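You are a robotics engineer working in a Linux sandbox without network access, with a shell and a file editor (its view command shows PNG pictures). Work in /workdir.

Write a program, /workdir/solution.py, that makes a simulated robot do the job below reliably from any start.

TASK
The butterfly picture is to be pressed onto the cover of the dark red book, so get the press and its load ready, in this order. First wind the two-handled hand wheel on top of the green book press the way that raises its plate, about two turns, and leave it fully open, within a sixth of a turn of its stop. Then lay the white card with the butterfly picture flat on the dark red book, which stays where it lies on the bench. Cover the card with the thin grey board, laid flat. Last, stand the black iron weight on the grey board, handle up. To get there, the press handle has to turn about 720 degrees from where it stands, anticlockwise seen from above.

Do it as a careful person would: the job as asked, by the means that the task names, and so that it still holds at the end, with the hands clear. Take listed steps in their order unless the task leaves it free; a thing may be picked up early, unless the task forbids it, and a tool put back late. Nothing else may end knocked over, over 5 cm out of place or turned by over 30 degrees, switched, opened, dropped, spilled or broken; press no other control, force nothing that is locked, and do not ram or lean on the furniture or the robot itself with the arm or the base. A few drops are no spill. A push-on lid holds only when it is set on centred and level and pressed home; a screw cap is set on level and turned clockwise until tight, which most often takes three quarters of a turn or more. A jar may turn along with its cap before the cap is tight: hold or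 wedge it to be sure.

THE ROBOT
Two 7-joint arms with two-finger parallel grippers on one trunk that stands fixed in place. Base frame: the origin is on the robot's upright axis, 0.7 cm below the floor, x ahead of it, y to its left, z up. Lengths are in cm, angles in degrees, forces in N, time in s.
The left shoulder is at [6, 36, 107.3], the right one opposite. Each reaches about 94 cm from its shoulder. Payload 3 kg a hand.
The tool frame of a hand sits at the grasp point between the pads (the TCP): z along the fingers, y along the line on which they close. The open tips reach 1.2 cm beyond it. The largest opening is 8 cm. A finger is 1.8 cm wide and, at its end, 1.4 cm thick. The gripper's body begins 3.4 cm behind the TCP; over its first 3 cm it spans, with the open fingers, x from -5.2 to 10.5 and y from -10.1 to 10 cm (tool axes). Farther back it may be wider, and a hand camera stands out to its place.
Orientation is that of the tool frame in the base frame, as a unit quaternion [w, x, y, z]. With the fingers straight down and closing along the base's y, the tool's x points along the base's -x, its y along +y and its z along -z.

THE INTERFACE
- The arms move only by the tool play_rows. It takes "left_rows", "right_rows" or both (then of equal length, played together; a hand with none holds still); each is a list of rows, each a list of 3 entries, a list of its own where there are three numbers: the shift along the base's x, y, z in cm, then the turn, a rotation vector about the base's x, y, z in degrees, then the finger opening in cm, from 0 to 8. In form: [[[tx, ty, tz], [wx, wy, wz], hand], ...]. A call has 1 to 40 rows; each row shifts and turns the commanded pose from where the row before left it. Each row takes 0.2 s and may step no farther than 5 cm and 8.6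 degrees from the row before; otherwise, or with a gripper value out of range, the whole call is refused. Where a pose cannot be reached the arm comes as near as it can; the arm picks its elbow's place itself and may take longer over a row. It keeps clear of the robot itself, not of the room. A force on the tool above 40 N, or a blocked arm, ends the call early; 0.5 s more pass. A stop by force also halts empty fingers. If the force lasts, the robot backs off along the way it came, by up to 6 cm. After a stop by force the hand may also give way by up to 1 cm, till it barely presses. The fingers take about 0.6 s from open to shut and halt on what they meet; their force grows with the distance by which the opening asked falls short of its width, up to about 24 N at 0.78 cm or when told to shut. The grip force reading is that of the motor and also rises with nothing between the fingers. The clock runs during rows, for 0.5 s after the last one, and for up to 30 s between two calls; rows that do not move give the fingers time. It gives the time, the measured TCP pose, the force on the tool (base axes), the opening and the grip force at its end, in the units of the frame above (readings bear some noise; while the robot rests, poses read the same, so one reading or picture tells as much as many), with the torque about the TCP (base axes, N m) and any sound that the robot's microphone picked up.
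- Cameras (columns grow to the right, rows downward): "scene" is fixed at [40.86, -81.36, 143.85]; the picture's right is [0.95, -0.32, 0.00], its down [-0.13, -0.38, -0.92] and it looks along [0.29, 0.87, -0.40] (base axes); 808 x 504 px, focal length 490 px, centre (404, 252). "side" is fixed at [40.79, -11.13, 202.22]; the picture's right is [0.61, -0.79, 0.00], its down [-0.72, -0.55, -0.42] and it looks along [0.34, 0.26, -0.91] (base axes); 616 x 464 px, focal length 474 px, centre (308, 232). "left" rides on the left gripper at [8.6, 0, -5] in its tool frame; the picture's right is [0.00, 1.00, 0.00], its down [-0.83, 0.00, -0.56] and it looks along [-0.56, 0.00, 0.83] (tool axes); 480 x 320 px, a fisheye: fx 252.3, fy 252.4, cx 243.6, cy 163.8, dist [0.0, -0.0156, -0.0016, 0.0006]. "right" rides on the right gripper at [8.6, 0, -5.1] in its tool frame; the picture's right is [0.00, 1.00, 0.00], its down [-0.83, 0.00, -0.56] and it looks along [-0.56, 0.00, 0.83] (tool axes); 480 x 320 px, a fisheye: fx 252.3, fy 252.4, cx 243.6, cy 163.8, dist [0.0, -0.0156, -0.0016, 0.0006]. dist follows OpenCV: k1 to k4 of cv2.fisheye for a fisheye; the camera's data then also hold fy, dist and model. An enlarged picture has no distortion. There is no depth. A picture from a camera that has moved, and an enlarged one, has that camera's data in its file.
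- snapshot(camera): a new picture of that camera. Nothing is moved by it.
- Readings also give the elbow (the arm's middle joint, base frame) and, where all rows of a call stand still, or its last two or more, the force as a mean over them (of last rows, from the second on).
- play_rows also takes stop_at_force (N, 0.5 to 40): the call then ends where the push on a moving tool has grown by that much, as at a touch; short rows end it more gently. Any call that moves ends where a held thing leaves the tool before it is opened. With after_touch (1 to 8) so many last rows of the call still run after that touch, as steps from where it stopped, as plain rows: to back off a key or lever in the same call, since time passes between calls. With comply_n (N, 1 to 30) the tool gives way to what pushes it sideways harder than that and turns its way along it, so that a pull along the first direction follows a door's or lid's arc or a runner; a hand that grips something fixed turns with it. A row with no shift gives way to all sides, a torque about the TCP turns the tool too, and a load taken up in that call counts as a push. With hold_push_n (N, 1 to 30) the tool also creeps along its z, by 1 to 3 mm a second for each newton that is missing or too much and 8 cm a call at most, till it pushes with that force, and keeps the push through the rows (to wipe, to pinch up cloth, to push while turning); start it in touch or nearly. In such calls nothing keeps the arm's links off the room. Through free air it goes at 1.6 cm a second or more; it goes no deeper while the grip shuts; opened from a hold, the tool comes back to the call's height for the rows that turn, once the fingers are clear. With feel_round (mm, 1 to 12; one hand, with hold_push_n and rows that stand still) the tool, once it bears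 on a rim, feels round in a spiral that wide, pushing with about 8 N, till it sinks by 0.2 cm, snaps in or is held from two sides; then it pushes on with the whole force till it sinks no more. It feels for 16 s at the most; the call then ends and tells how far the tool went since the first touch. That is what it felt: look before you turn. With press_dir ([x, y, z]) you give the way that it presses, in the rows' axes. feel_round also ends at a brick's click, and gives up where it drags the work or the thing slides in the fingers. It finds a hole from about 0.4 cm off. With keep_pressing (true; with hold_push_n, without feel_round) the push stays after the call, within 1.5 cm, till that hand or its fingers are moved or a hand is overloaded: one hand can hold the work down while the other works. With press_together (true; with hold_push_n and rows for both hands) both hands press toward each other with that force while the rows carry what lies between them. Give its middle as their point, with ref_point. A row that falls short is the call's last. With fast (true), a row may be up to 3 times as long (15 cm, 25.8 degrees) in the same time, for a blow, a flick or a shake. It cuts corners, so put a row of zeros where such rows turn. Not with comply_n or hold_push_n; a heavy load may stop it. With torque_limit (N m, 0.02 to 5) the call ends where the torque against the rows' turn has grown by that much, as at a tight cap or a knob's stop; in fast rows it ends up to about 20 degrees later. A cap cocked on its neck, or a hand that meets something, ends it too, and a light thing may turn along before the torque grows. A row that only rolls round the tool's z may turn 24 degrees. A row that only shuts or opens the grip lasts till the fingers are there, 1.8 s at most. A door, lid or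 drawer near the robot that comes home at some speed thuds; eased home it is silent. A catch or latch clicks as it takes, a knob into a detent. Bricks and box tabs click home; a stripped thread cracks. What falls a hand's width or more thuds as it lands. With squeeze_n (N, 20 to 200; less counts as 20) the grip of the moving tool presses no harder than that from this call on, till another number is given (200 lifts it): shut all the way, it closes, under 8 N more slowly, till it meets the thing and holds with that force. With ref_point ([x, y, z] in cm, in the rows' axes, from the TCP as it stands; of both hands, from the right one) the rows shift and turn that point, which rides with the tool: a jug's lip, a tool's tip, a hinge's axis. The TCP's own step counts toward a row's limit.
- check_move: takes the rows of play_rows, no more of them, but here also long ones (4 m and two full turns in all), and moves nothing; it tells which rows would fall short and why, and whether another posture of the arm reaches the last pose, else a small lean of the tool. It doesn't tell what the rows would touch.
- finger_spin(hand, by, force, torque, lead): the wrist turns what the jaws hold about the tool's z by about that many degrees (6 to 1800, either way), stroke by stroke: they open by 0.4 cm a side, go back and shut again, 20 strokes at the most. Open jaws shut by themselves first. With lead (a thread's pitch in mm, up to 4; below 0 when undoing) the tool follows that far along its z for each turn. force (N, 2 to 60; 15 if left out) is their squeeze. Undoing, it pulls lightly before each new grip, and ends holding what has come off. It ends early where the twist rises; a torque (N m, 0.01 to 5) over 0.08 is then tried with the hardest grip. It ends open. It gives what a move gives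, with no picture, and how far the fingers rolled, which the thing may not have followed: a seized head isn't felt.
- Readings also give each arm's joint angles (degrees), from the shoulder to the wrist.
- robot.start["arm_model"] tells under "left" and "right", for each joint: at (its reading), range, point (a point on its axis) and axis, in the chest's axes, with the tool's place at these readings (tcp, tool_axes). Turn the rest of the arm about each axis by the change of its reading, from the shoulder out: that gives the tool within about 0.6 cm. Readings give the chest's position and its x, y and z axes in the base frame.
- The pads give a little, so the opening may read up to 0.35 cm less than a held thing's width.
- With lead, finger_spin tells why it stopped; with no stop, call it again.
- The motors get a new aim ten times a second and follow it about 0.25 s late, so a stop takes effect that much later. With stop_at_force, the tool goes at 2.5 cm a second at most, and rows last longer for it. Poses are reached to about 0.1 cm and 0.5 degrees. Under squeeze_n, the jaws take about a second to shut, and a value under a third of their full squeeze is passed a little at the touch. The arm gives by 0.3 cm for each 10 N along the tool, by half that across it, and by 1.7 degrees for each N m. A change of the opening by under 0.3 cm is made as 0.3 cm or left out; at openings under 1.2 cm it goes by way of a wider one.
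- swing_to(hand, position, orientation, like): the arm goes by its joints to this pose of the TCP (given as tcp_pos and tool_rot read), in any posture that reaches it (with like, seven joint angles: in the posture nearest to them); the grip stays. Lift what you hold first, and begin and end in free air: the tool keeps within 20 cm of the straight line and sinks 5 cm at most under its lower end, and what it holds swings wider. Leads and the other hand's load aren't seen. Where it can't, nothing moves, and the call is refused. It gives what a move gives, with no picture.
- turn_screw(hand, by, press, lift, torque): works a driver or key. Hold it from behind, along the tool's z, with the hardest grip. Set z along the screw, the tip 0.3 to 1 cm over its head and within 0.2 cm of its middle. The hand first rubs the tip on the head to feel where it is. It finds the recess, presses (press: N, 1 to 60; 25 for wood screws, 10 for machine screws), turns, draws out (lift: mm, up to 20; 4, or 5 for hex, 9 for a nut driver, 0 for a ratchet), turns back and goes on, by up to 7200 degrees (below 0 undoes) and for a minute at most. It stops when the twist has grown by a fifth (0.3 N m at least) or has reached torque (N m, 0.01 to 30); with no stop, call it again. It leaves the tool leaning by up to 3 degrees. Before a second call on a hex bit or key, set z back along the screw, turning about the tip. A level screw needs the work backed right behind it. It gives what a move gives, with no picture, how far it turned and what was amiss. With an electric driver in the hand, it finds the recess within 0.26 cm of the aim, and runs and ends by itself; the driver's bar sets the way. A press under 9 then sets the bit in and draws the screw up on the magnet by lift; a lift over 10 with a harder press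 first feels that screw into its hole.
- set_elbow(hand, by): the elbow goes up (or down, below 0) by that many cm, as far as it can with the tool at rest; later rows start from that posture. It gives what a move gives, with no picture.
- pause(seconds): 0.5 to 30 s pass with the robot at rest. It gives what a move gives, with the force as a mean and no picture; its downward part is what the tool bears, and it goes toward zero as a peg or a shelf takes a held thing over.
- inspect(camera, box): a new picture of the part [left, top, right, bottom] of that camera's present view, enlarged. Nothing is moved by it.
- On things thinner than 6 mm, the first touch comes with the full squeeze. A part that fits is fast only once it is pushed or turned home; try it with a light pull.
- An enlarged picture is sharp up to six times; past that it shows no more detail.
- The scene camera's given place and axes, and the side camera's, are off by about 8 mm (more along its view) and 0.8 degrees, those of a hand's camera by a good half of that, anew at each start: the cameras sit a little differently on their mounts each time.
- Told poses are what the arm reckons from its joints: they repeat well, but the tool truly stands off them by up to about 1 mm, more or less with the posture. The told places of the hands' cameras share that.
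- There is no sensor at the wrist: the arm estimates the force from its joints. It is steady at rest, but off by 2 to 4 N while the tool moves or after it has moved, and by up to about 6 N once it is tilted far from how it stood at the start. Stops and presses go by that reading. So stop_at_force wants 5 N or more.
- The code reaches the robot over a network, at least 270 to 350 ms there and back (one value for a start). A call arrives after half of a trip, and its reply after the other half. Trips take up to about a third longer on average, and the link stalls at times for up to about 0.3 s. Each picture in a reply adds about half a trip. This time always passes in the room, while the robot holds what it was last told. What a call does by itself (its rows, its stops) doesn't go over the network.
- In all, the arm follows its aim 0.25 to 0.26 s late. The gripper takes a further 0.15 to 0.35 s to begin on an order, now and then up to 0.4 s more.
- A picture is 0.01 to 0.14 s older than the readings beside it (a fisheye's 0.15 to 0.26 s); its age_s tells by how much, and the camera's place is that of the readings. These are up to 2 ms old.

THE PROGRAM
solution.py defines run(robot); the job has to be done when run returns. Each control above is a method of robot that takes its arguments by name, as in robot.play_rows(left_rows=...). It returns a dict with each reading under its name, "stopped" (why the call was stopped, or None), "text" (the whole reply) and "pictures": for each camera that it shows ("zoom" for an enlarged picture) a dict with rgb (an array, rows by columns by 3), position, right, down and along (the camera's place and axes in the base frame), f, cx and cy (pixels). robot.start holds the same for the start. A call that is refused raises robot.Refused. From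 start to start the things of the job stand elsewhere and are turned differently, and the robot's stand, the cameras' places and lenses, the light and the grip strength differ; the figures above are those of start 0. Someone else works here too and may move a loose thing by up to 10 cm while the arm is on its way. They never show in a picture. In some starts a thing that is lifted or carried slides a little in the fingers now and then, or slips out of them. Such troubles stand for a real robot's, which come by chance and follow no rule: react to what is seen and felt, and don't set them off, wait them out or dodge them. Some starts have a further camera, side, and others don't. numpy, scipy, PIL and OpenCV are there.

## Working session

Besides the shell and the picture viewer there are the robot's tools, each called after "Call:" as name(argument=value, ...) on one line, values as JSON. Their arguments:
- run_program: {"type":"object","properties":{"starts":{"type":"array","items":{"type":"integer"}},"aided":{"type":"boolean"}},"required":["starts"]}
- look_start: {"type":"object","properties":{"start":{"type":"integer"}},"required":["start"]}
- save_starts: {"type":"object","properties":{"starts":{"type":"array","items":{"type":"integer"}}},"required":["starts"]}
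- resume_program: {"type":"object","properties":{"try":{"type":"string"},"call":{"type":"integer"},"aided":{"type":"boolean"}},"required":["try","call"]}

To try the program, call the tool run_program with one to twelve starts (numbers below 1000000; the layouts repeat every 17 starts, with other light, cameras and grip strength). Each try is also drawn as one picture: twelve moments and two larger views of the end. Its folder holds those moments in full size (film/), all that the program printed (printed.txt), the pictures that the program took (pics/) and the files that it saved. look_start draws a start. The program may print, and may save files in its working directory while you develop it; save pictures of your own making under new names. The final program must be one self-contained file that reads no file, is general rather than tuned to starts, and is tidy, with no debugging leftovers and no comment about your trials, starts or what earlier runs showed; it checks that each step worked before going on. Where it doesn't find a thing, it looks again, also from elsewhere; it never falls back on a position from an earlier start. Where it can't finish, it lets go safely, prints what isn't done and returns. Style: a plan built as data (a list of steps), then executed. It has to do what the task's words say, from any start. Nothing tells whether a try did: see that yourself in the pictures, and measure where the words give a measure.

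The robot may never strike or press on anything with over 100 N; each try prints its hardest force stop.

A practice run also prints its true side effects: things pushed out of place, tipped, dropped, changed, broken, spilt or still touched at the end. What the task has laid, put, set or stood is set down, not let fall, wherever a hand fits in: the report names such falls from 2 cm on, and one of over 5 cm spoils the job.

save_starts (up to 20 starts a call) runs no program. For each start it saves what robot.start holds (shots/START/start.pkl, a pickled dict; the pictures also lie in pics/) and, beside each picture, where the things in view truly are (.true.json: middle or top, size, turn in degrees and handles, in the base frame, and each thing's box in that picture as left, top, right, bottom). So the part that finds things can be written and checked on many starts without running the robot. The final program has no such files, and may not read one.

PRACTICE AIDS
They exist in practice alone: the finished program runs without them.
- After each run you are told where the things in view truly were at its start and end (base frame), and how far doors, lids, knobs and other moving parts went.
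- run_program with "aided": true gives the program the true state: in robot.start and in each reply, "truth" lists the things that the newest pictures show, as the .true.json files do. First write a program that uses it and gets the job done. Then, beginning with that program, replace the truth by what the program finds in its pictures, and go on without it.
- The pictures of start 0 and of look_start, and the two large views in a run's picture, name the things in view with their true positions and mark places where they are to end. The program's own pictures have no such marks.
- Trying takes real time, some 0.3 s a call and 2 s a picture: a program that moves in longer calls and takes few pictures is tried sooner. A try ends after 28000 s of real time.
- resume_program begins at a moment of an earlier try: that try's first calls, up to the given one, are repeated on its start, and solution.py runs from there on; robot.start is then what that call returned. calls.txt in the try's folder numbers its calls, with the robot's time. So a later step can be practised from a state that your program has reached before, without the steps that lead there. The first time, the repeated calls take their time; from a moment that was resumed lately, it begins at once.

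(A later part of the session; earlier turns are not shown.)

Call:
run_program(starts=[1,2,7,9,13,8], aided=true)

```text
start 1: the program ran to its end; ended at 211 s after 91 calls; force stops 0; side effects: none; picture: runs/015_start1/film.png
truly, at the start (base frame, cm): press handle middle [81.9, 15.7, 109.9], turned to 720.0 degrees (shut 0.0, open 2340.0); mounted butterfly drawing middle [62.5, 6.2, 82.6], turned 87.0 degrees; red book middle [70.9, -12.5, 84.2], turned 84.0 degrees; cover board middle [60.8, -34.7, 82.7], turned -97.0 degrees; iron weight middle [90.8, -21.6, 86.4], turned -95.0 degrees
truly, at the end (base frame, cm): press handle middle [81.9, 15.7, 109.9], turned to 720.0 degrees (shut 0.0, open 2340.0); mounted butterfly drawing middle [70.4, -12.3, 86.0], turned 84.0 degrees; red book middle [70.9, -12.5, 84.2], turned 84.0 degrees; cover board middle [70.4, -12.5, 86.2], turned -6.0 degrees; iron weight middle [70.5, -12.5, 90.2], turned -95.0 degrees
truly, parts that move: press handle turns from 0 (shut) to 2340 (open) degrees: 720 at the start, 720 to 720 on the way, 720 at the end; press platen slides from 0 (shut) to 65 (open) mm: 20 at the start, 20 to 20 on the way, 20 at the end; left bench drawer slides from 0 (shut) to 320 (open) mm: 0 at the start, 0 to 0 on the way, 0 at the end; right bench drawer slides from 0 (shut) to 320 (open) mm: 0 at the start, 0 to 0 on the way, 0 at the end
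Done: find the press and its load
Done: wind the press fully open
Done: lay the card on the book
Done: cover the card with the board
Done: stand the weight on the board
Done: take the hands clear

start 2: the program ran to its end; ended at 240 s after 97 calls; force stops 1, the hardest at 40 N; side effects: none; picture: runs/015_start2/film.png
truly, at the start (base frame, cm): press handle middle [89.4, 15.4, 108.4], turned to 720.0 degrees (shut 0.0, open 2340.0); mounted butterfly drawing middle [69.6, 8.5, 81.1], turned 84.0 degrees; red book middle [75.3, -14.5, 82.7], turned -4.0 degrees; cover board middle [70.8, -30.8, 81.2], turned 85.0 degrees; iron weight middle [89.7, -27.5, 84.9], turned -10.0 degrees
truly, at the end (base frame, cm): press handle middle [89.4, 15.4, 108.4], turned to 720.0 degrees (shut 0.0, open 2340.0); mounted butterfly drawing middle [75.7, -14.6, 84.5], turned 85.0 degrees; red book middle [75.3, -14.5, 82.7], turned -4.0 degrees; cover board middle [75.8, -14.6, 84.7], turned 175.0 degrees; iron weight middle [75.8, -14.6, 88.6], turned -95.0 degrees
truly, parts that move: press handle turns from 0 (shut) to 2340 (open) degrees: 720 at the start, 720 to 720 on the way, 720 at the end; press platen slides from 0 (shut) to 65 (open) mm: 20 at the start, 20 to 20 on the way, 20 at the end; left bench drawer slides from 0 (shut) to 320 (open) mm: 0 at the start, 0 to 0 on the way, 0 at the end; right bench drawer slides from 0 (shut) to 320 (open) mm: 0 at the start, 0 to 0 on the way, 0 at the end
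Done: find the press and its load
Done: wind the press fully open
Done: lay the card on the book
cover the card with the board: stopped in row 10 (right hand): the force on the tool passed its limit at 40 N (the readings are from after the stop); the commanded pose is now the measured one
Done: cover the card with the board
Done: stand the weight on the board
Done: take the hands clear

start 7: the program ran to its end; ended at 308 s after 123 calls; force stops 0; side effects: none; picture: runs/015_start7/film.png
truly, at the start (base frame, cm): press handle middle [44.5, 78.4, 109.7], turned to 720.0 degrees (shut 0.0, open 2340.0); mounted butterfly drawing middle [37.2, 58.9, 82.5], turned 135.0 degrees; red book middle [59.8, 51.8, 84.1], turned 135.0 degrees; cover board middle [78.2, 41.1, 82.5], turned -55.0 degrees; iron weight middle [75.0, 62.5, 86.2], turned 164.0 degrees
truly, at the end (base frame, cm): press handle middle [44.5, 78.4, 109.7], turned to 720.0 degrees (shut 0.0, open 2340.0); mounted butterfly drawing middle [59.9, 51.6, 85.8], turned 134.0 degrees; red book middle [59.8, 51.8, 84.1], turned 135.0 degrees; cover board middle [60.0, 51.4, 86.0], turned 44.0 degrees; iron weight middle [60.0, 51.4, 90.0], turned 134.0 degrees
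truly, parts that move: press handle turns from 0 (shut) to 2340 (open) degrees: 720 at the start, 720 to 720 on the way, 720 at the end; right bench drawer slides from 0 (shut) to 320 (open) mm: 0 at the start, 0 to 0 on the way, 0 at the end; press platen slides from 0 (shut) to 65 (open) mm: 20 at the start, 20 to 20 on the way, 20 at the end; left bench drawer slides from 0 (shut) to 320 (open) mm: 0 at the start, 0 to 0 on the way, 0 at the end
Done: find the press and its load
Done: wind the press fully open
Done: lay the card on the book
Done: cover the card with the board
Done: stand the weight on the board
Done: take the hands clear

start 9: the program ran to its end; ended at 219 s after 90 calls; force stops 0; side effects: none; picture: runs/015_start9/film.png
truly, at the start (base frame, cm): press handle middle [79.7, 25.9, 110.0], turned to 720.0 degrees (shut 0.0, open 2340.0); mounted butterfly drawing middle [60.8, 17.6, 82.7], turned 91.0 degrees; red book middle [68.3, -7.5, 84.4], turned 92.0 degrees; cover board middle [66.2, -21.4, 82.8], turned 91.0 degrees; iron weight middle [93.9, -9.5, 86.5], turned -135.0 degrees
truly, at the end (base frame, cm): press handle middle [79.7, 25.9, 110.0], turned to 720.0 degrees (shut 0.0, open 2340.0); mounted butterfly drawing middle [67.9, -7.5, 86.1], turned 92.0 degrees; red book middle [68.3, -7.5, 84.4], turned 92.0 degrees; cover board middle [68.0, -7.5, 86.3], turned -178.0 degrees; iron weight middle [68.1, -7.6, 90.3], turned -87.0 degrees
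truly, parts that move: press handle turns from 0 (shut) to 2340 (open) degrees: 720 at the start, 720 to 720 on the way, 720 at the end; press platen slides from 0 (shut) to 65 (open) mm: 20 at the start, 20 to 20 on the way, 20 at the end; left bench drawer slides from 0 (shut) to 320 (open) mm: 0 at the start, 0 to 0 on the way, 0 at the end; right bench drawer slides from 0 (shut) to 320 (open) mm: 0 at the start, 0 to 0 on the way, 0 at the end
Done: find the press and its load
Done: wind the press fully open
Done: lay the card on the book
Done: cover the card with the board
Done: stand the weight on the board
Done: take the hands clear

start 13: the program ran to its end; ended at 211 s after 88 calls; force stops 0; side effects: none; picture: runs/015_start13/film.png
truly, at the start (base frame, cm): press handle middle [81.1, 20.7, 108.4], turned to 720.0 degrees (shut 0.0, open 2340.0); mounted butterfly drawing middle [61.4, 13.8, 81.1], turned 85.0 degrees; red book middle [62.7, -8.2, 82.8], turned 83.0 degrees; cover board middle [64.7, -25.2, 81.2], turned 107.0 degrees; iron weight middle [86.6, -20.8, 84.9], turned -48.0 degrees
truly, at the end (base frame, cm): press handle middle [81.1, 20.7, 108.4], turned to 720.0 degrees (shut 0.0, open 2340.0); mounted butterfly drawing middle [62.2, -8.2, 84.5], turned 83.0 degrees; red book middle [62.7, -8.2, 82.8], turned 83.0 degrees; cover board middle [62.3, -8.3, 84.7], turned 173.0 degrees; iron weight middle [62.4, -8.2, 88.7], turned -97.0 degrees
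truly, parts that move: press handle turns from 0 (shut) to 2340 (open) degrees: 720 at the start, 720 to 720 on the way, 720 at the end; press platen slides from 0 (shut) to 65 (open) mm: 20 at the start, 20 to 20 on the way, 20 at the end; left bench drawer slides from 0 (shut) to 320 (open) mm: 0 at the start, 0 to 0 on the way, 0 at the end; right bench drawer slides from 0 (shut) to 320 (open) mm: 0 at the start, 0 to 0 on the way, 0 at the end
Done: find the press and its load
Done: wind the press fully open
Done: lay the card on the book
Done: cover the card with the board
Done: stand the weight on the board
Done: take the hands clear

start 8: the program ran to its end; ended at 280 s after 128 calls; force stops 1, the hardest at 40 N; side effects: none; picture: runs/015_start8/film.png
truly, at the start (base frame, cm): press handle middle [37.6, 79.5, 110.2], turned to 720.0 degrees (shut 0.0, open 2340.0); mounted butterfly drawing middle [33.5, 56.4, 83.0], turned 142.0 degrees; red book middle [59.2, 59.0, 84.6], turned 151.0 degrees; cover board middle [66.0, 34.6, 83.0], turned 129.0 degrees; iron weight middle [75.8, 56.9, 86.7], turned -134.0 degrees
truly, at the end (base frame, cm): press handle middle [37.6, 79.5, 110.2], turned to 720.0 degrees (shut 0.0, open 2340.0); mounted butterfly drawing middle [59.0, 58.8, 86.4], turned 151.0 degrees; red book middle [59.2, 59.0, 84.6], turned 151.0 degrees; cover board middle [59.1, 58.8, 86.6], turned -119.0 degrees; iron weight middle [59.3, 58.7, 90.5], turned 150.0 degrees
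truly, parts that move: press handle turns from 0 (shut) to 2340 (open) degrees: 720 at the start, 720 to 720 on the way, 720 at the end; press platen slides from 0 (shut) to 65 (open) mm: 20 at the start, 20 to 20 on the way, 20 at the end; left bench drawer slides from 0 (shut) to 320 (open) mm: 47.4 at the start, 47.4 to 47.4 on the way, 47.4 at the end; right bench drawer slides from 0 (shut) to 320 (open) mm: 0 at the start, 0 to 0 on the way, 0 at the end
Done: find the press and its load
Done: wind the press fully open
lay the card on the book: stopped in row 11 (left hand): the force on the tool passed its limit at 40 N (the readings are from after the stop); the commanded pose is now the measured one
Done: lay the card on the book
Done: cover the card with the board
Done: stand the weight on the board
Done: take the hands clear
```

```bash
cd /workdir && ls . src dev runs shots | head -120 && wc -l src/*.py dev/*.py && cat src/a_head.py src/e_scene.py
```

```text
.:
dev
pics
runs
shots
solution.py
src
start0

dev:
__pycache__
a.py
build.py
exp_head.py
fake.py
feas.py
kin.py
mont.py
show.sh
truthscene.py
util.py
watch.py

runs:
002_start0
003_start0
005_start3
006_start3
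007_start3
008_start3
009_start3
010_start3
011_start0
011_start7
012_start0
012_start7
013_start7
014_start7
015_start1
015_start13
015_start2
015_start7
015_start8
015_start9

shots:
0
1
10
100
1001
11
12
13
14
15
16
17
18
19
2
20
20002
21
22
24
25
3
300003
4
4242
5
54321
6
7
777
8
9
999999

src:
a_head.py
b_arm.py
c_move.py
e_scene.py
f_ways.py
g_robot.py
h_job.py
  168 src/a_head.py
  161 src/b_arm.py
   69 src/c_move.py
   82 src/e_scene.py
  108 src/f_ways.py
  175 src/g_robot.py
  378 src/h_job.py
   29 dev/a.py
    9 dev/build.py
   13 dev/exp_head.py
   71 dev/fake.py
   36 dev/feas.py
   88 dev/kin.py
   11 dev/mont.py
   18 dev/truthscene.py
   43 dev/util.py
   76 dev/watch.py
 1535 total
"""Open the book press, then stack card, board and weight on the red book.

Lengths are in cm and angles in radians, in the robot's base frame unless noted.
"""
from contextlib import suppress
from dataclasses import dataclass, replace
from functools import partial
from itertools import product

import cv2
import numpy as np
from scipy.optimize import least_squares, minimize
from scipy.spatial.transform import Rotation

DEG = np.pi / 180
UP = np.array([0.0, 0.0, 1.0])

# Length, width and height of the things; of the weight, its block without the handle.
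SIZES = {
    "press": (25.0, 41.0, 3.0),
    "wheel": (27.0, 2.0, 2.0),
    "card": (14.8, 10.5, 0.15),
    "board": (15.5, 11.0, 0.25),
    "book": (21.8, 15.6, 3.4),
    "weight": (10.0, 5.0, 3.6),
}
BENCH_HEIGHT = 82.0         # first guesses; both are measured
BENCH_FRONT = 25.0          # from the middle of the press to the bench's front edge
WEIGHT_BAR = 7.1            # the weight's handle, above its foot
WHEEL_RADIUS = 13.5
WHEEL_BAR = 29.5            # the crossbar above the bench, two turns before the stop
WHEEL_LEAD = 1.0            # its rise in one turn
GRIP_TOP = 8.4              # the tops of the brass grips above the crossbar
TIP = 1.2                   # the finger tips beyond the TCP
FINGER = 1.4                # a finger's thickness at its tip


class Trouble(Exception):
    """An attempt at a step did not work."""


class Lost(Trouble):
    """A thing was not seen from anywhere."""


# ---------------------------------------------------------------- geometry

def unit(v):
    v = np.asarray(v, float)
    return v / np.linalg.norm(v, axis=-1, keepdims=True)


def wrap(angle, period=2 * np.pi):
    return (angle + period / 2) % period - period / 2


def heading(yaw):
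    return np.stack([np.cos(yaw), np.sin(yaw), 0 * yaw], -1)


def bearing(v):
    return np.arctan2(v[1], v[0])


def slope(yaw, pitch):
    """The direction that runs along yaw and falls by pitch."""
    return heading(yaw) * np.cos(pitch) - UP * np.sin(pitch)


def turning(rotvec):
    return Rotation.from_rotvec(rotvec).as_matrix()


def turn_between(a, b):
    """The rotation vector that takes orientation a to b."""
    return Rotation.from_matrix(b @ np.swapaxes(a, -1, -2)).as_rotvec()


def tool_axes(z, y):
    """The orientation with the fingers along z that closes as nearly along y as it can."""
    z = unit(z)
    y = unit(y - z * (y @ z))
    return np.stack([np.cross(y, z), y, z], 1)


def leaning(yaw, pitch):
    """The orientation that points along yaw, down by pitch, with the fingers side by side."""
    return tool_axes(slope(yaw, pitch), heading(yaw + np.pi / 2))


@dataclass
class Pose:
    """A place and orientation of the tool, with the finger opening."""
    p: np.ndarray
    R: np.ndarray
    gap: float

    def shifted(self, by):
        return replace(self, p=self.p + by)

    def opened(self, gap):
        return replace(self, gap=gap)


def subdivide(poses, step=3.0, turn=6 * DEG):
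    """The poses after the first, with enough in between to keep each step short."""
    out = []
    for a, b in zip(poses, poses[1:]):
        w = turn_between(a.R, b.R)
        n = int(max(np.linalg.norm(b.p - a.p) / step, np.linalg.norm(w) / turn) + 0.999) or 1
        out += [Pose(a.p + (b.p - a.p) * t, turning(w * t) @ a.R, a.gap + (b.gap - a.gap) * t)
                for t in np.arange(1, n + 1) / n]
    return out


@dataclass
class Box:
    """An upright box: the middle of its foot, the direction of its length, and its size."""
    foot: np.ndarray
    yaw: float
    size: tuple

    @property
    def axes(self):
        return np.array([heading(self.yaw), heading(self.yaw + np.pi / 2), UP])

    @property
    def top(self):
        return self.foot + UP * self.size[2]

    def shifted(self, by):
        return replace(self, foot=self.foot + by)

    def local(self, points):
        return (points - self.foot) @ self.axes.T

    def world(self, points):
        return self.foot + np.asarray(points, float) @ self.axes

    def distance(self, points):
        """Signed distance of points from the box."""
        half = np.array(self.size) / 2
        d = np.abs(self.local(points) - UP * half[2]) - half
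        return np.linalg.norm(np.maximum(d, 0), axis=-1) + np.minimum(d.max(-1), 0)

    def outline(self, count=9):
        """Points round the top face."""
        t, one = np.linspace(-1, 1, count)[:-1], np.ones(count - 1)
        x, y = np.concatenate([t, one, -t, -one]), np.concatenate([-one, t, one, -t])
        return self.world(np.stack([x / 2, y / 2, np.ones_like(x)], 1) * self.size)

    def part(self, xs, ys, zs):
        """The box that spans these ranges in this one's frame."""
        size = tuple(float(np.ptp(r)) for r in (xs, ys, zs))
        return Box(self.world([np.mean(xs), np.mean(ys), min(zs)]), self.yaw, size)


def clearance(points, boxes):
    return np.min([box.distance(points) for box in boxes], axis=0)


def apart(box, others):
    """The least distance between a box and the others, as seen from above."""
    def gap(a, b):
        d = np.abs(a.local(b.outline())[:, :2]) - np.array(a.size[:2]) / 2
        return (np.linalg.norm(np.maximum(d, 0), axis=1) + np.minimum(d.max(1), 0)).min()

    return min(min(gap(box, other), gap(other, box)) for other in others)


# ---------------------------------------------------------------- what stands where

# The room and the press as ranges along, across and above the press; "along" leads away
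# from the robot. The ranges of FURNITURE count from the bench's front edge instead.
FURNITURE = [((0, 55), (-150, 27), (-80, 0)), ((-6.0, 0), (-150, 14), (-20, -4.3)),
             ((-10, 0), (-150, -7), (-14, -9)), ((-200, 65), (28, 40), (-80, 150)),
             ((55, 65), (-200, 40), (-80, 150))]
PRESS = [((-12.5, 12.5), (-20.5, 20.5), (0, 3.5)), ((-12, 12), (-15.5, 15.5), (0, 12)),
         ((-3, 3), (-20, 20), (0, 25))]
LOOSE = ("book", "card", "board", "weight")
LEVELS = dict(zip(LOOSE, np.cumsum([0] + [SIZES[name][2] for name in LOOSE])))     # when stacked


class Scene:
    """Places of the things and errors of the hand cameras, kept in one Kalman filter."""
    SPREADS = {"left": [0.45] * 3 + [0.45 * DEG] * 3, "right": [0.45] * 3 + [0.45 * DEG] * 3,
               "height": [1.5], "edge": [2.0], "press": [2.0, 2.0, 6 * DEG],
               "wheel": [1.0, 8 * DEG], **{name: [1.5, 1.5, 8 * DEG] for name in LOOSE}}

    def __init__(self):
        ends = np.cumsum([len(spread) for spread in self.SPREADS.values()])
        self.slot = {name: slice(end - len(spread), end)
                     for (name, spread), end in zip(self.SPREADS.items(), ends)}
        self.mean = np.zeros(ends[-1])
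        self.cov = np.diag(np.concatenate(list(self.SPREADS.values())) ** 2)
        self.mean[self.slot["height"]] = BENCH_HEIGHT
        self.mean[self.slot["edge"]] = -BENCH_FRONT
        self.level = {}         # for each thing found so far, its foot above the bench
        self.clutter = []

    def value(self, name, mean=None):
        return (self.mean if mean is None else mean)[self.slot[name]]

    def box(self, name, mean=None):
        height = self.value("height", mean)[0]
        if name == "wheel":
            rise, yaw = self.value("wheel", mean)
            return Box(np.append(self.value("press", mean)[:2], height + rise), yaw, SIZES[name])
        x, y, yaw = self.value(name, mean)
        return Box(np.array([x, y, height + self.level[name]]), yaw, SIZES[name])

    @property
    def bench(self):
        """The frame at the bench's front edge, before the press."""
        press = self.box("press")
        return Box(press.world([self.value("edge")[0], 0, 0]), press.yaw, (0, 0, 0))

    def obstacles(self, *but):
        bench, press = self.bench, self.box("press")
        boxes = {"wheel": self.box("wheel").part((-15, 15), (-2.5, 2.5), (-4, GRIP_TOP))}
        if "book" in self.level:
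            boxes["book"] = self.box("book")
        if "weight" in self.level:
            boxes["weight"] = self.box("weight").part((-5, 5), (-2.5, 2.5), (0, WEIGHT_BAR + 0.6))
        return ([bench.part(*ranges) for ranges in FURNITURE[("bench" in but):]]
                + [press.part(*ranges) for ranges in PRESS] + self.clutter
                + [box for name, box in boxes.items() if name not in but])

    def reset(self, name, values, level=0.0):
        """Start afresh on a thing that is about at these values."""
        slot = self.slot[name]
        self.mean[slot], self.level[name] = values, level
        self.cov[slot, :] = self.cov[:, slot] = 0
        self.cov[slot, slot] = np.diag(np.square(self.SPREADS[name]))

    def expect(self, name, box, level):
        """The robot has moved a thing to about this place."""
        self.reset(name, [*box.foot[:2], box.yaw], level)

    def turn_wheel(self, angle):
        slot = self.slot["wheel"]
        self.mean[slot] += [WHEEL_LEAD * angle / (2 * np.pi), angle]
        self.cov[slot, slot] += np.diag([0.01, 1.5 * DEG]) ** 2

    def touched(self, name, height):
        """The finger tips have met a thing's top at this height."""
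        column = self.cov[:, self.slot["height"].start].copy()
        gain = column / (column[self.slot["height"].start] + 0.12 ** 2)
        self.mean += gain * (height - self.box(name).top[2])
        self.cov -= np.outer(gain, column)
```

```bash
cd /workdir && cat src/f_ways.py src/g_robot.py
```

```text
# ---------------------------------------------------------------- ways of the hand

STROKE = 46 * DEG           # the wheel's turn in one hold
SCOOP_PITCH = 30 * DEG      # a sheet is carried at this slant
SCOOP_DEPTH = 2.3           # how far the lower finger reaches under it
TOUCH_GAP = 0.08            # after a touch the finger tips rest about this far up
INSET = 1.9                 # an overhanging sheet keeps its middle this far on the bench


def rolled(R, roll):
    """With roll -1, the same grip with the camera on the other side."""
    return R * [roll, roll, 1]


def hover(pose, back=20.0):
    """The pose from which the hand's camera sees what the fingers are to meet."""
    return pose.shifted(pose.R @ [1.5, 0.0, -back]).opened(8.0)


def on_tips(point, R, gap):
    """The pose in which the lowest edges of the fingers lie on either side of the point."""
    tips = finger_points(Pose(np.zeros(3), R, gap))
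    return Pose(point - tips[tips[:, 2] < tips[:, 2].min() + 0.01].mean(0), R, gap)


def glide(places):
    """A sheet's way through the places. Where it turns much, it circles to ease the friction."""
    way = [places[0]]
    for a, b in zip(places, places[1:]):
        shift, turn = b.foot - a.foot, b.yaw - a.yaw
        loops = max(0, int((abs(turn) / (2.5 * DEG) - np.linalg.norm(shift)) / 3 + 0.85))
        for t in np.linspace(0, 1, 8 * loops + int(np.linalg.norm(shift) / 2) + 2)[1:]:
            sway = 0.5 * np.sin(np.pi * t) ** 0.3 * heading(2 * np.pi * loops * t) * (loops > 0)
            way.append(replace(a, foot=a.foot + shift * t + sway, yaw=a.yaw + turn * t))
    return way


def riding(pose, box, places):
    """The poses of a hand that keeps its place on a box while that goes through the places."""
    return [Pose(place.world(box.local(pose.p)), turning(UP * (place.yaw - box.yaw)) @ pose.R, pose.gap)
            for place in places]


@dataclass
class Hold:
    """How a sheet is held: at which edge, where along it, and how the hand is turned."""
    quarter: int
    aside: float
    skew: float
    roll: int

    def pose(self, box, tilt, gap):
        """The hand under the near edge of a sheet that rests on its far edge at this tilt."""
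        yaw, length = box.yaw + self.quarter * np.pi / 2, box.size[self.quarter % 2]
        normal = slope(yaw, SCOOP_PITCH - np.pi / 2)
        z = turning(normal * self.skew) @ slope(yaw, SCOOP_PITCH)
        edge = (box.foot + heading(yaw) * length / 2 - slope(yaw, tilt) * length
                + heading(yaw + np.pi / 2) * self.aside)
        p = edge + normal * gap / 2 + slope(yaw, SCOOP_PITCH) * SCOOP_DEPTH - z * TIP
        return Pose(p, tool_axes(z, normal * self.roll), gap)

    def ahead(self, box):
        return heading(box.yaw + self.quarter * np.pi / 2)

    def pick(self, box):
        """Come under an overhanging sheet and tip it up between the fingers."""
        under = self.pose(box, 0, 7.0).shifted(-0.7 * UP)
        before = under.shifted(-3.5 * unit(under.R[:, 2] * [1, 1, 0]))
        return ([before.shifted(17 * UP).opened(8.0), before.shifted(6 * UP), before, under]
                + [self.pose(box, tilt * DEG, gap)
                   for tilt, gap in ((0, 7.0), (10, 4.5), (20, 2.0), (30, 1.3))])

    def put(self, box):
        """Set the far edge down, let the near edge sink, and draw the finger out."""
        way = [self.pose(box, SCOOP_PITCH, 0.0)]
        for tilt in np.arange(28, 0, -0.25):
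            pose = self.pose(box, tilt * DEG, min(8.0, 1.3 + (30 - tilt) * 0.35))
            if finger_points(pose)[:, 2].min() < box.foot[2] + 0.35:
                break
            way.append(pose)
        out = way[-1].shifted(-3.8 * self.ahead(box))
        return way[:1] + way[1:-1:16] + [way[-1], out, out.shifted(15 * UP)]


def carry_way(places, book, low, high):
    """A load's way through the places: low above its start until it nears the book, then high."""
    flat = [replace(a, foot=np.append((a.foot + (b.foot - a.foot) * t)[:2], places[0].foot[2]),
                    yaw=a.yaw + (b.yaw - a.yaw) * t)
            for a, b in zip(places, places[1:]) for t in np.linspace(0, 1, 11)]
    rise = max(0, ([apart(box, [book]) < 2.0 for box in flat] + [True]).index(True) - 1)
    high += max(0, places[-1].foot[2] - places[0].foot[2])
    return ([box.shifted(min(low, high) * UP) for box in flat[:rise + 1]]
            + [box.shifted(high * UP) for box in flat[rise:]])


def weight_grip(box, yaw, pitch, roll, gap):
    """The pose that pinches the weight's handle; yaw counts from the handle's direction."""
    z = slope(box.yaw + yaw, pitch)
    R = tool_axes(z, roll * np.cross(z, heading(box.yaw)))
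    return Pose(box.foot + UP * WEIGHT_BAR + 0.2 * z, R, gap)


def wheel_grip(wheel, angle, yaw, pitch, gap):
    """The pose that holds the brass grip at this bearing from the wheel's axis."""
    return Pose(wheel.foot + heading(angle) * WHEEL_RADIUS + UP * (GRIP_TOP - 2.2),
                leaning(yaw, pitch), gap)


# ---------------------------------------------------------------- choosing, going and looking

@dataclass
class Choice:
    """An option that an arm can carry out, and the posture in which it begins."""
    score: float
    arm: Arm
    option: tuple
    first: Pose
    posture: np.ndarray
    swing: bool


class Worker:
    """Both arms, with what they know of the scene."""

    def __init__(self, robot):
        self.robot, self.scene, self.seen = robot, Scene(), set()
        self.arms = [Arm(robot, "left"), Arm(robot, "right")]
        self.rest = {arm: self.rest_posture(arm) for arm in self.arms}
        self.active = None
        self.doubts = set()

    @staticmethod
    def rest_pose(arm):
        return Pose(arm.chain.shoulder + [30.0, -6.0, 24.0], leaning(0.0, 90 * DEG), 8.0)

    def rest_posture(self, arm):
        return arm.chain.solve(self.rest_pose(arm), arm.q[None], 30)[0][0]

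    def other(self, arm):
        return self.arms[1 - self.arms.index(arm)]

    def straight(self, arm, pose, other):
        """The posture in which the hand arrives if it goes straight to the pose, if it can."""
        way, boxes = [arm.pose, pose], self.scene.obstacles()
        if hand_room(subdivide(way), boxes) < min(4.0, hand_room([arm.pose], boxes) - 0.1):
            return np.empty((0, 7))
        ease, q = arm.chain.follow(way, arm.q[None], boxes, other)
        return q[ease > 0.25]

    def rate(self, arm, poses, boxes):
        """How well the arm can run through the poses: score, first posture, need of a swing."""
        if not all(arm.chain.may_reach(pose) for pose in poses):
            return -np.inf, None, False
        other = self.other(arm).chain.bulk(self.rest[self.other(arm)])
        direct = self.straight(arm, poses[0], other)
        q = np.concatenate([direct, arm.chain.postures(poses[0])])
        if not len(q):
            return -np.inf, None, False
        effort = 0.1 + 0.05 * np.abs(q - arm.q).max(1)
        effort[:len(direct)] = 0
        ease, _ = arm.chain.follow(poses, q, boxes, other)
        score = np.where(ease > 0, np.minimum(ease / 0.6, 1) - effort, -np.inf)
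        return score.max(), q[score.argmax()], score.argmax() >= len(direct)

    def choose(self, options, build, arms=None, but=()):
        """The best of the (cost, *option) tuples; build turns an option into stretches of poses."""
        best, boxes, rated = None, self.scene.obstacles(*but), 0
        for cost, *option in sorted(options, key=lambda entry: entry[0]):
            if best and best.score > 0.8 - cost - 0.004 * rated:
                break
            poses = [pose for stretch in build(*option) or () for pose in stretch]
            for arm in (arms or self.arms) if poses else ():
                score, posture, swing = self.rate(arm, poses, boxes)
                score -= cost + 0.05 * (arm is not self.active)
                rated += best is not None
                if score > (best.score if best else -np.inf):
                    best = Choice(score, arm, option, poses[0], posture, swing)
        return best

    def swing(self, arm, posture):
        other = self.other(arm)
        for q in arm.chain.route(arm.q, posture, self.scene.obstacles(), other.chain.bulk(other.q)):
            arm.swing(q)

    def park(self, arm):
        other, pose = self.other(arm), self.rest_pose(arm)
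        if np.abs(arm.q - self.rest[arm]).max() < 15 * DEG:
            return
        q = self.straight(arm, pose, other.chain.bulk(other.q))
        if len(q) and np.abs(q - self.rest[arm]).max() < 15 * DEG:
            arm.move(pose)
        else:
            self.swing(arm, self.rest[arm])

    def go(self, choice):
        """Bring the chosen arm to its first pose, and the other one out of its way."""
        if choice is None:
            raise Trouble("neither arm can get there")
        self.active = self.other(choice.arm)
        self.park(self.active)
        self.active = choice.arm
        if choice.swing:
            self.swing(choice.arm, choice.posture)
        choice.arm.move(choice.first)
        return choice.arm

    def look(self, arm):
        reply = self.robot.snapshot(camera=arm.name)
        self.seen = self.scene.observe(View(reply["pictures"][arm.name], arm))

    def look_at(self, point, back, side=0.0, arms=None):
        """Look at a point from above, with the hand turned by about side."""
        def build(yaw, pitch, roll):
            pose = hover(Pose(point, rolled(leaning(yaw, pitch), roll), 8.0), back)
            return hand_room([pose], boxes) > 5 and [[pose]]

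        boxes, yaw = self.scene.obstacles(), self.scene.bench.yaw + side
        options = [(0.008 * (90 - pitch) + 0.005 * abs(turn) + 0.1 * (roll < 0),
                    yaw + turn * DEG, pitch * DEG, roll)
                   for turn in (0, -25, 25, -50, 50)
                   for pitch, roll in ((90, 1), (75, 1), (75, -1), (60, -1), (45, -1))]
        self.look(self.go(self.choose(options, build, arms)))

    def find(self, name):
        """Make sure where a thing is; where it is not seen, look again from elsewhere."""
        bench = self.scene.bench
        last = [self.scene.box(name).foot] * 3 if name in self.scene.level else []
        sweep = [bench.world([12, across, 0]) for across in (-35, -10, -60, -10, -60, -35)]
        sides = [0, 50 * DEG, -50 * DEG] * 3
        for point, back, side in zip(last + sweep, (24, 30, 30) + (36,) * 6, sides):
            if name in self.seen:
                break
            with suppress(Trouble):
                self.look_at(point, back, side)
        if name not in self.seen:
            raise Lost(f"the {name} is not to be seen")
        return self.scene.box(name)

    def confirm(self, arm, name, stage):
        """Look whether a thing is still in its place. A view that fails twice is passed over."""
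        before = self.scene.box(name)
        self.look(arm)
        now = self.scene.box(name)
        if name not in self.seen and (name, stage) not in self.doubts:
            self.doubts.add((name, stage))
            raise Trouble(f"the {name} is not seen where it was")
        self.doubts.discard((name, stage))
        if np.linalg.norm(now.foot - before.foot) > 1.0 or abs(now.yaw - before.yaw) > 8 * DEG:
            raise Trouble(f"the {name} has moved")
        self.seen = set()

    def approach(self, name, choice, build, looks):
        """Look from the first poses of a choice, and fit the rest to where the thing is now."""
        arm, stretches = self.go(choice), None
        for stage in range(looks):
            if stretches:
                arm.move(stretches[0][stage], step=2.5)
            self.confirm(arm, name, stage)
            stretches = build(*choice.option)
            if not stretches:
                raise Trouble(f"the way to the {name} is no longer free")
        return arm, stretches

    def let_go(self):
        """Set down what the working hand holds, open it and draw it back."""
        arm = self.active
        if arm is None:
            return
        with suppress(Trouble):
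            arm.settle()
            if arm.loaded and arm.holds():
                arm.move(arm.pose.shifted(-9 * UP), step=0.4, stop_at_force=6)
        arm.loaded = False
        if hand_room([arm.pose], self.scene.obstacles()) < 5:
            with suppress(Trouble):
                arm.set_gap(max(arm.gap, arm.width + 1.6))
                arm.creep(arm.pose.shifted(-4 * arm.pose.R[:, 2]))
            with suppress(Trouble):
                arm.creep(arm.pose.shifted(12 * UP))
        with suppress(Trouble):
            arm.set_gap(8.0)
```

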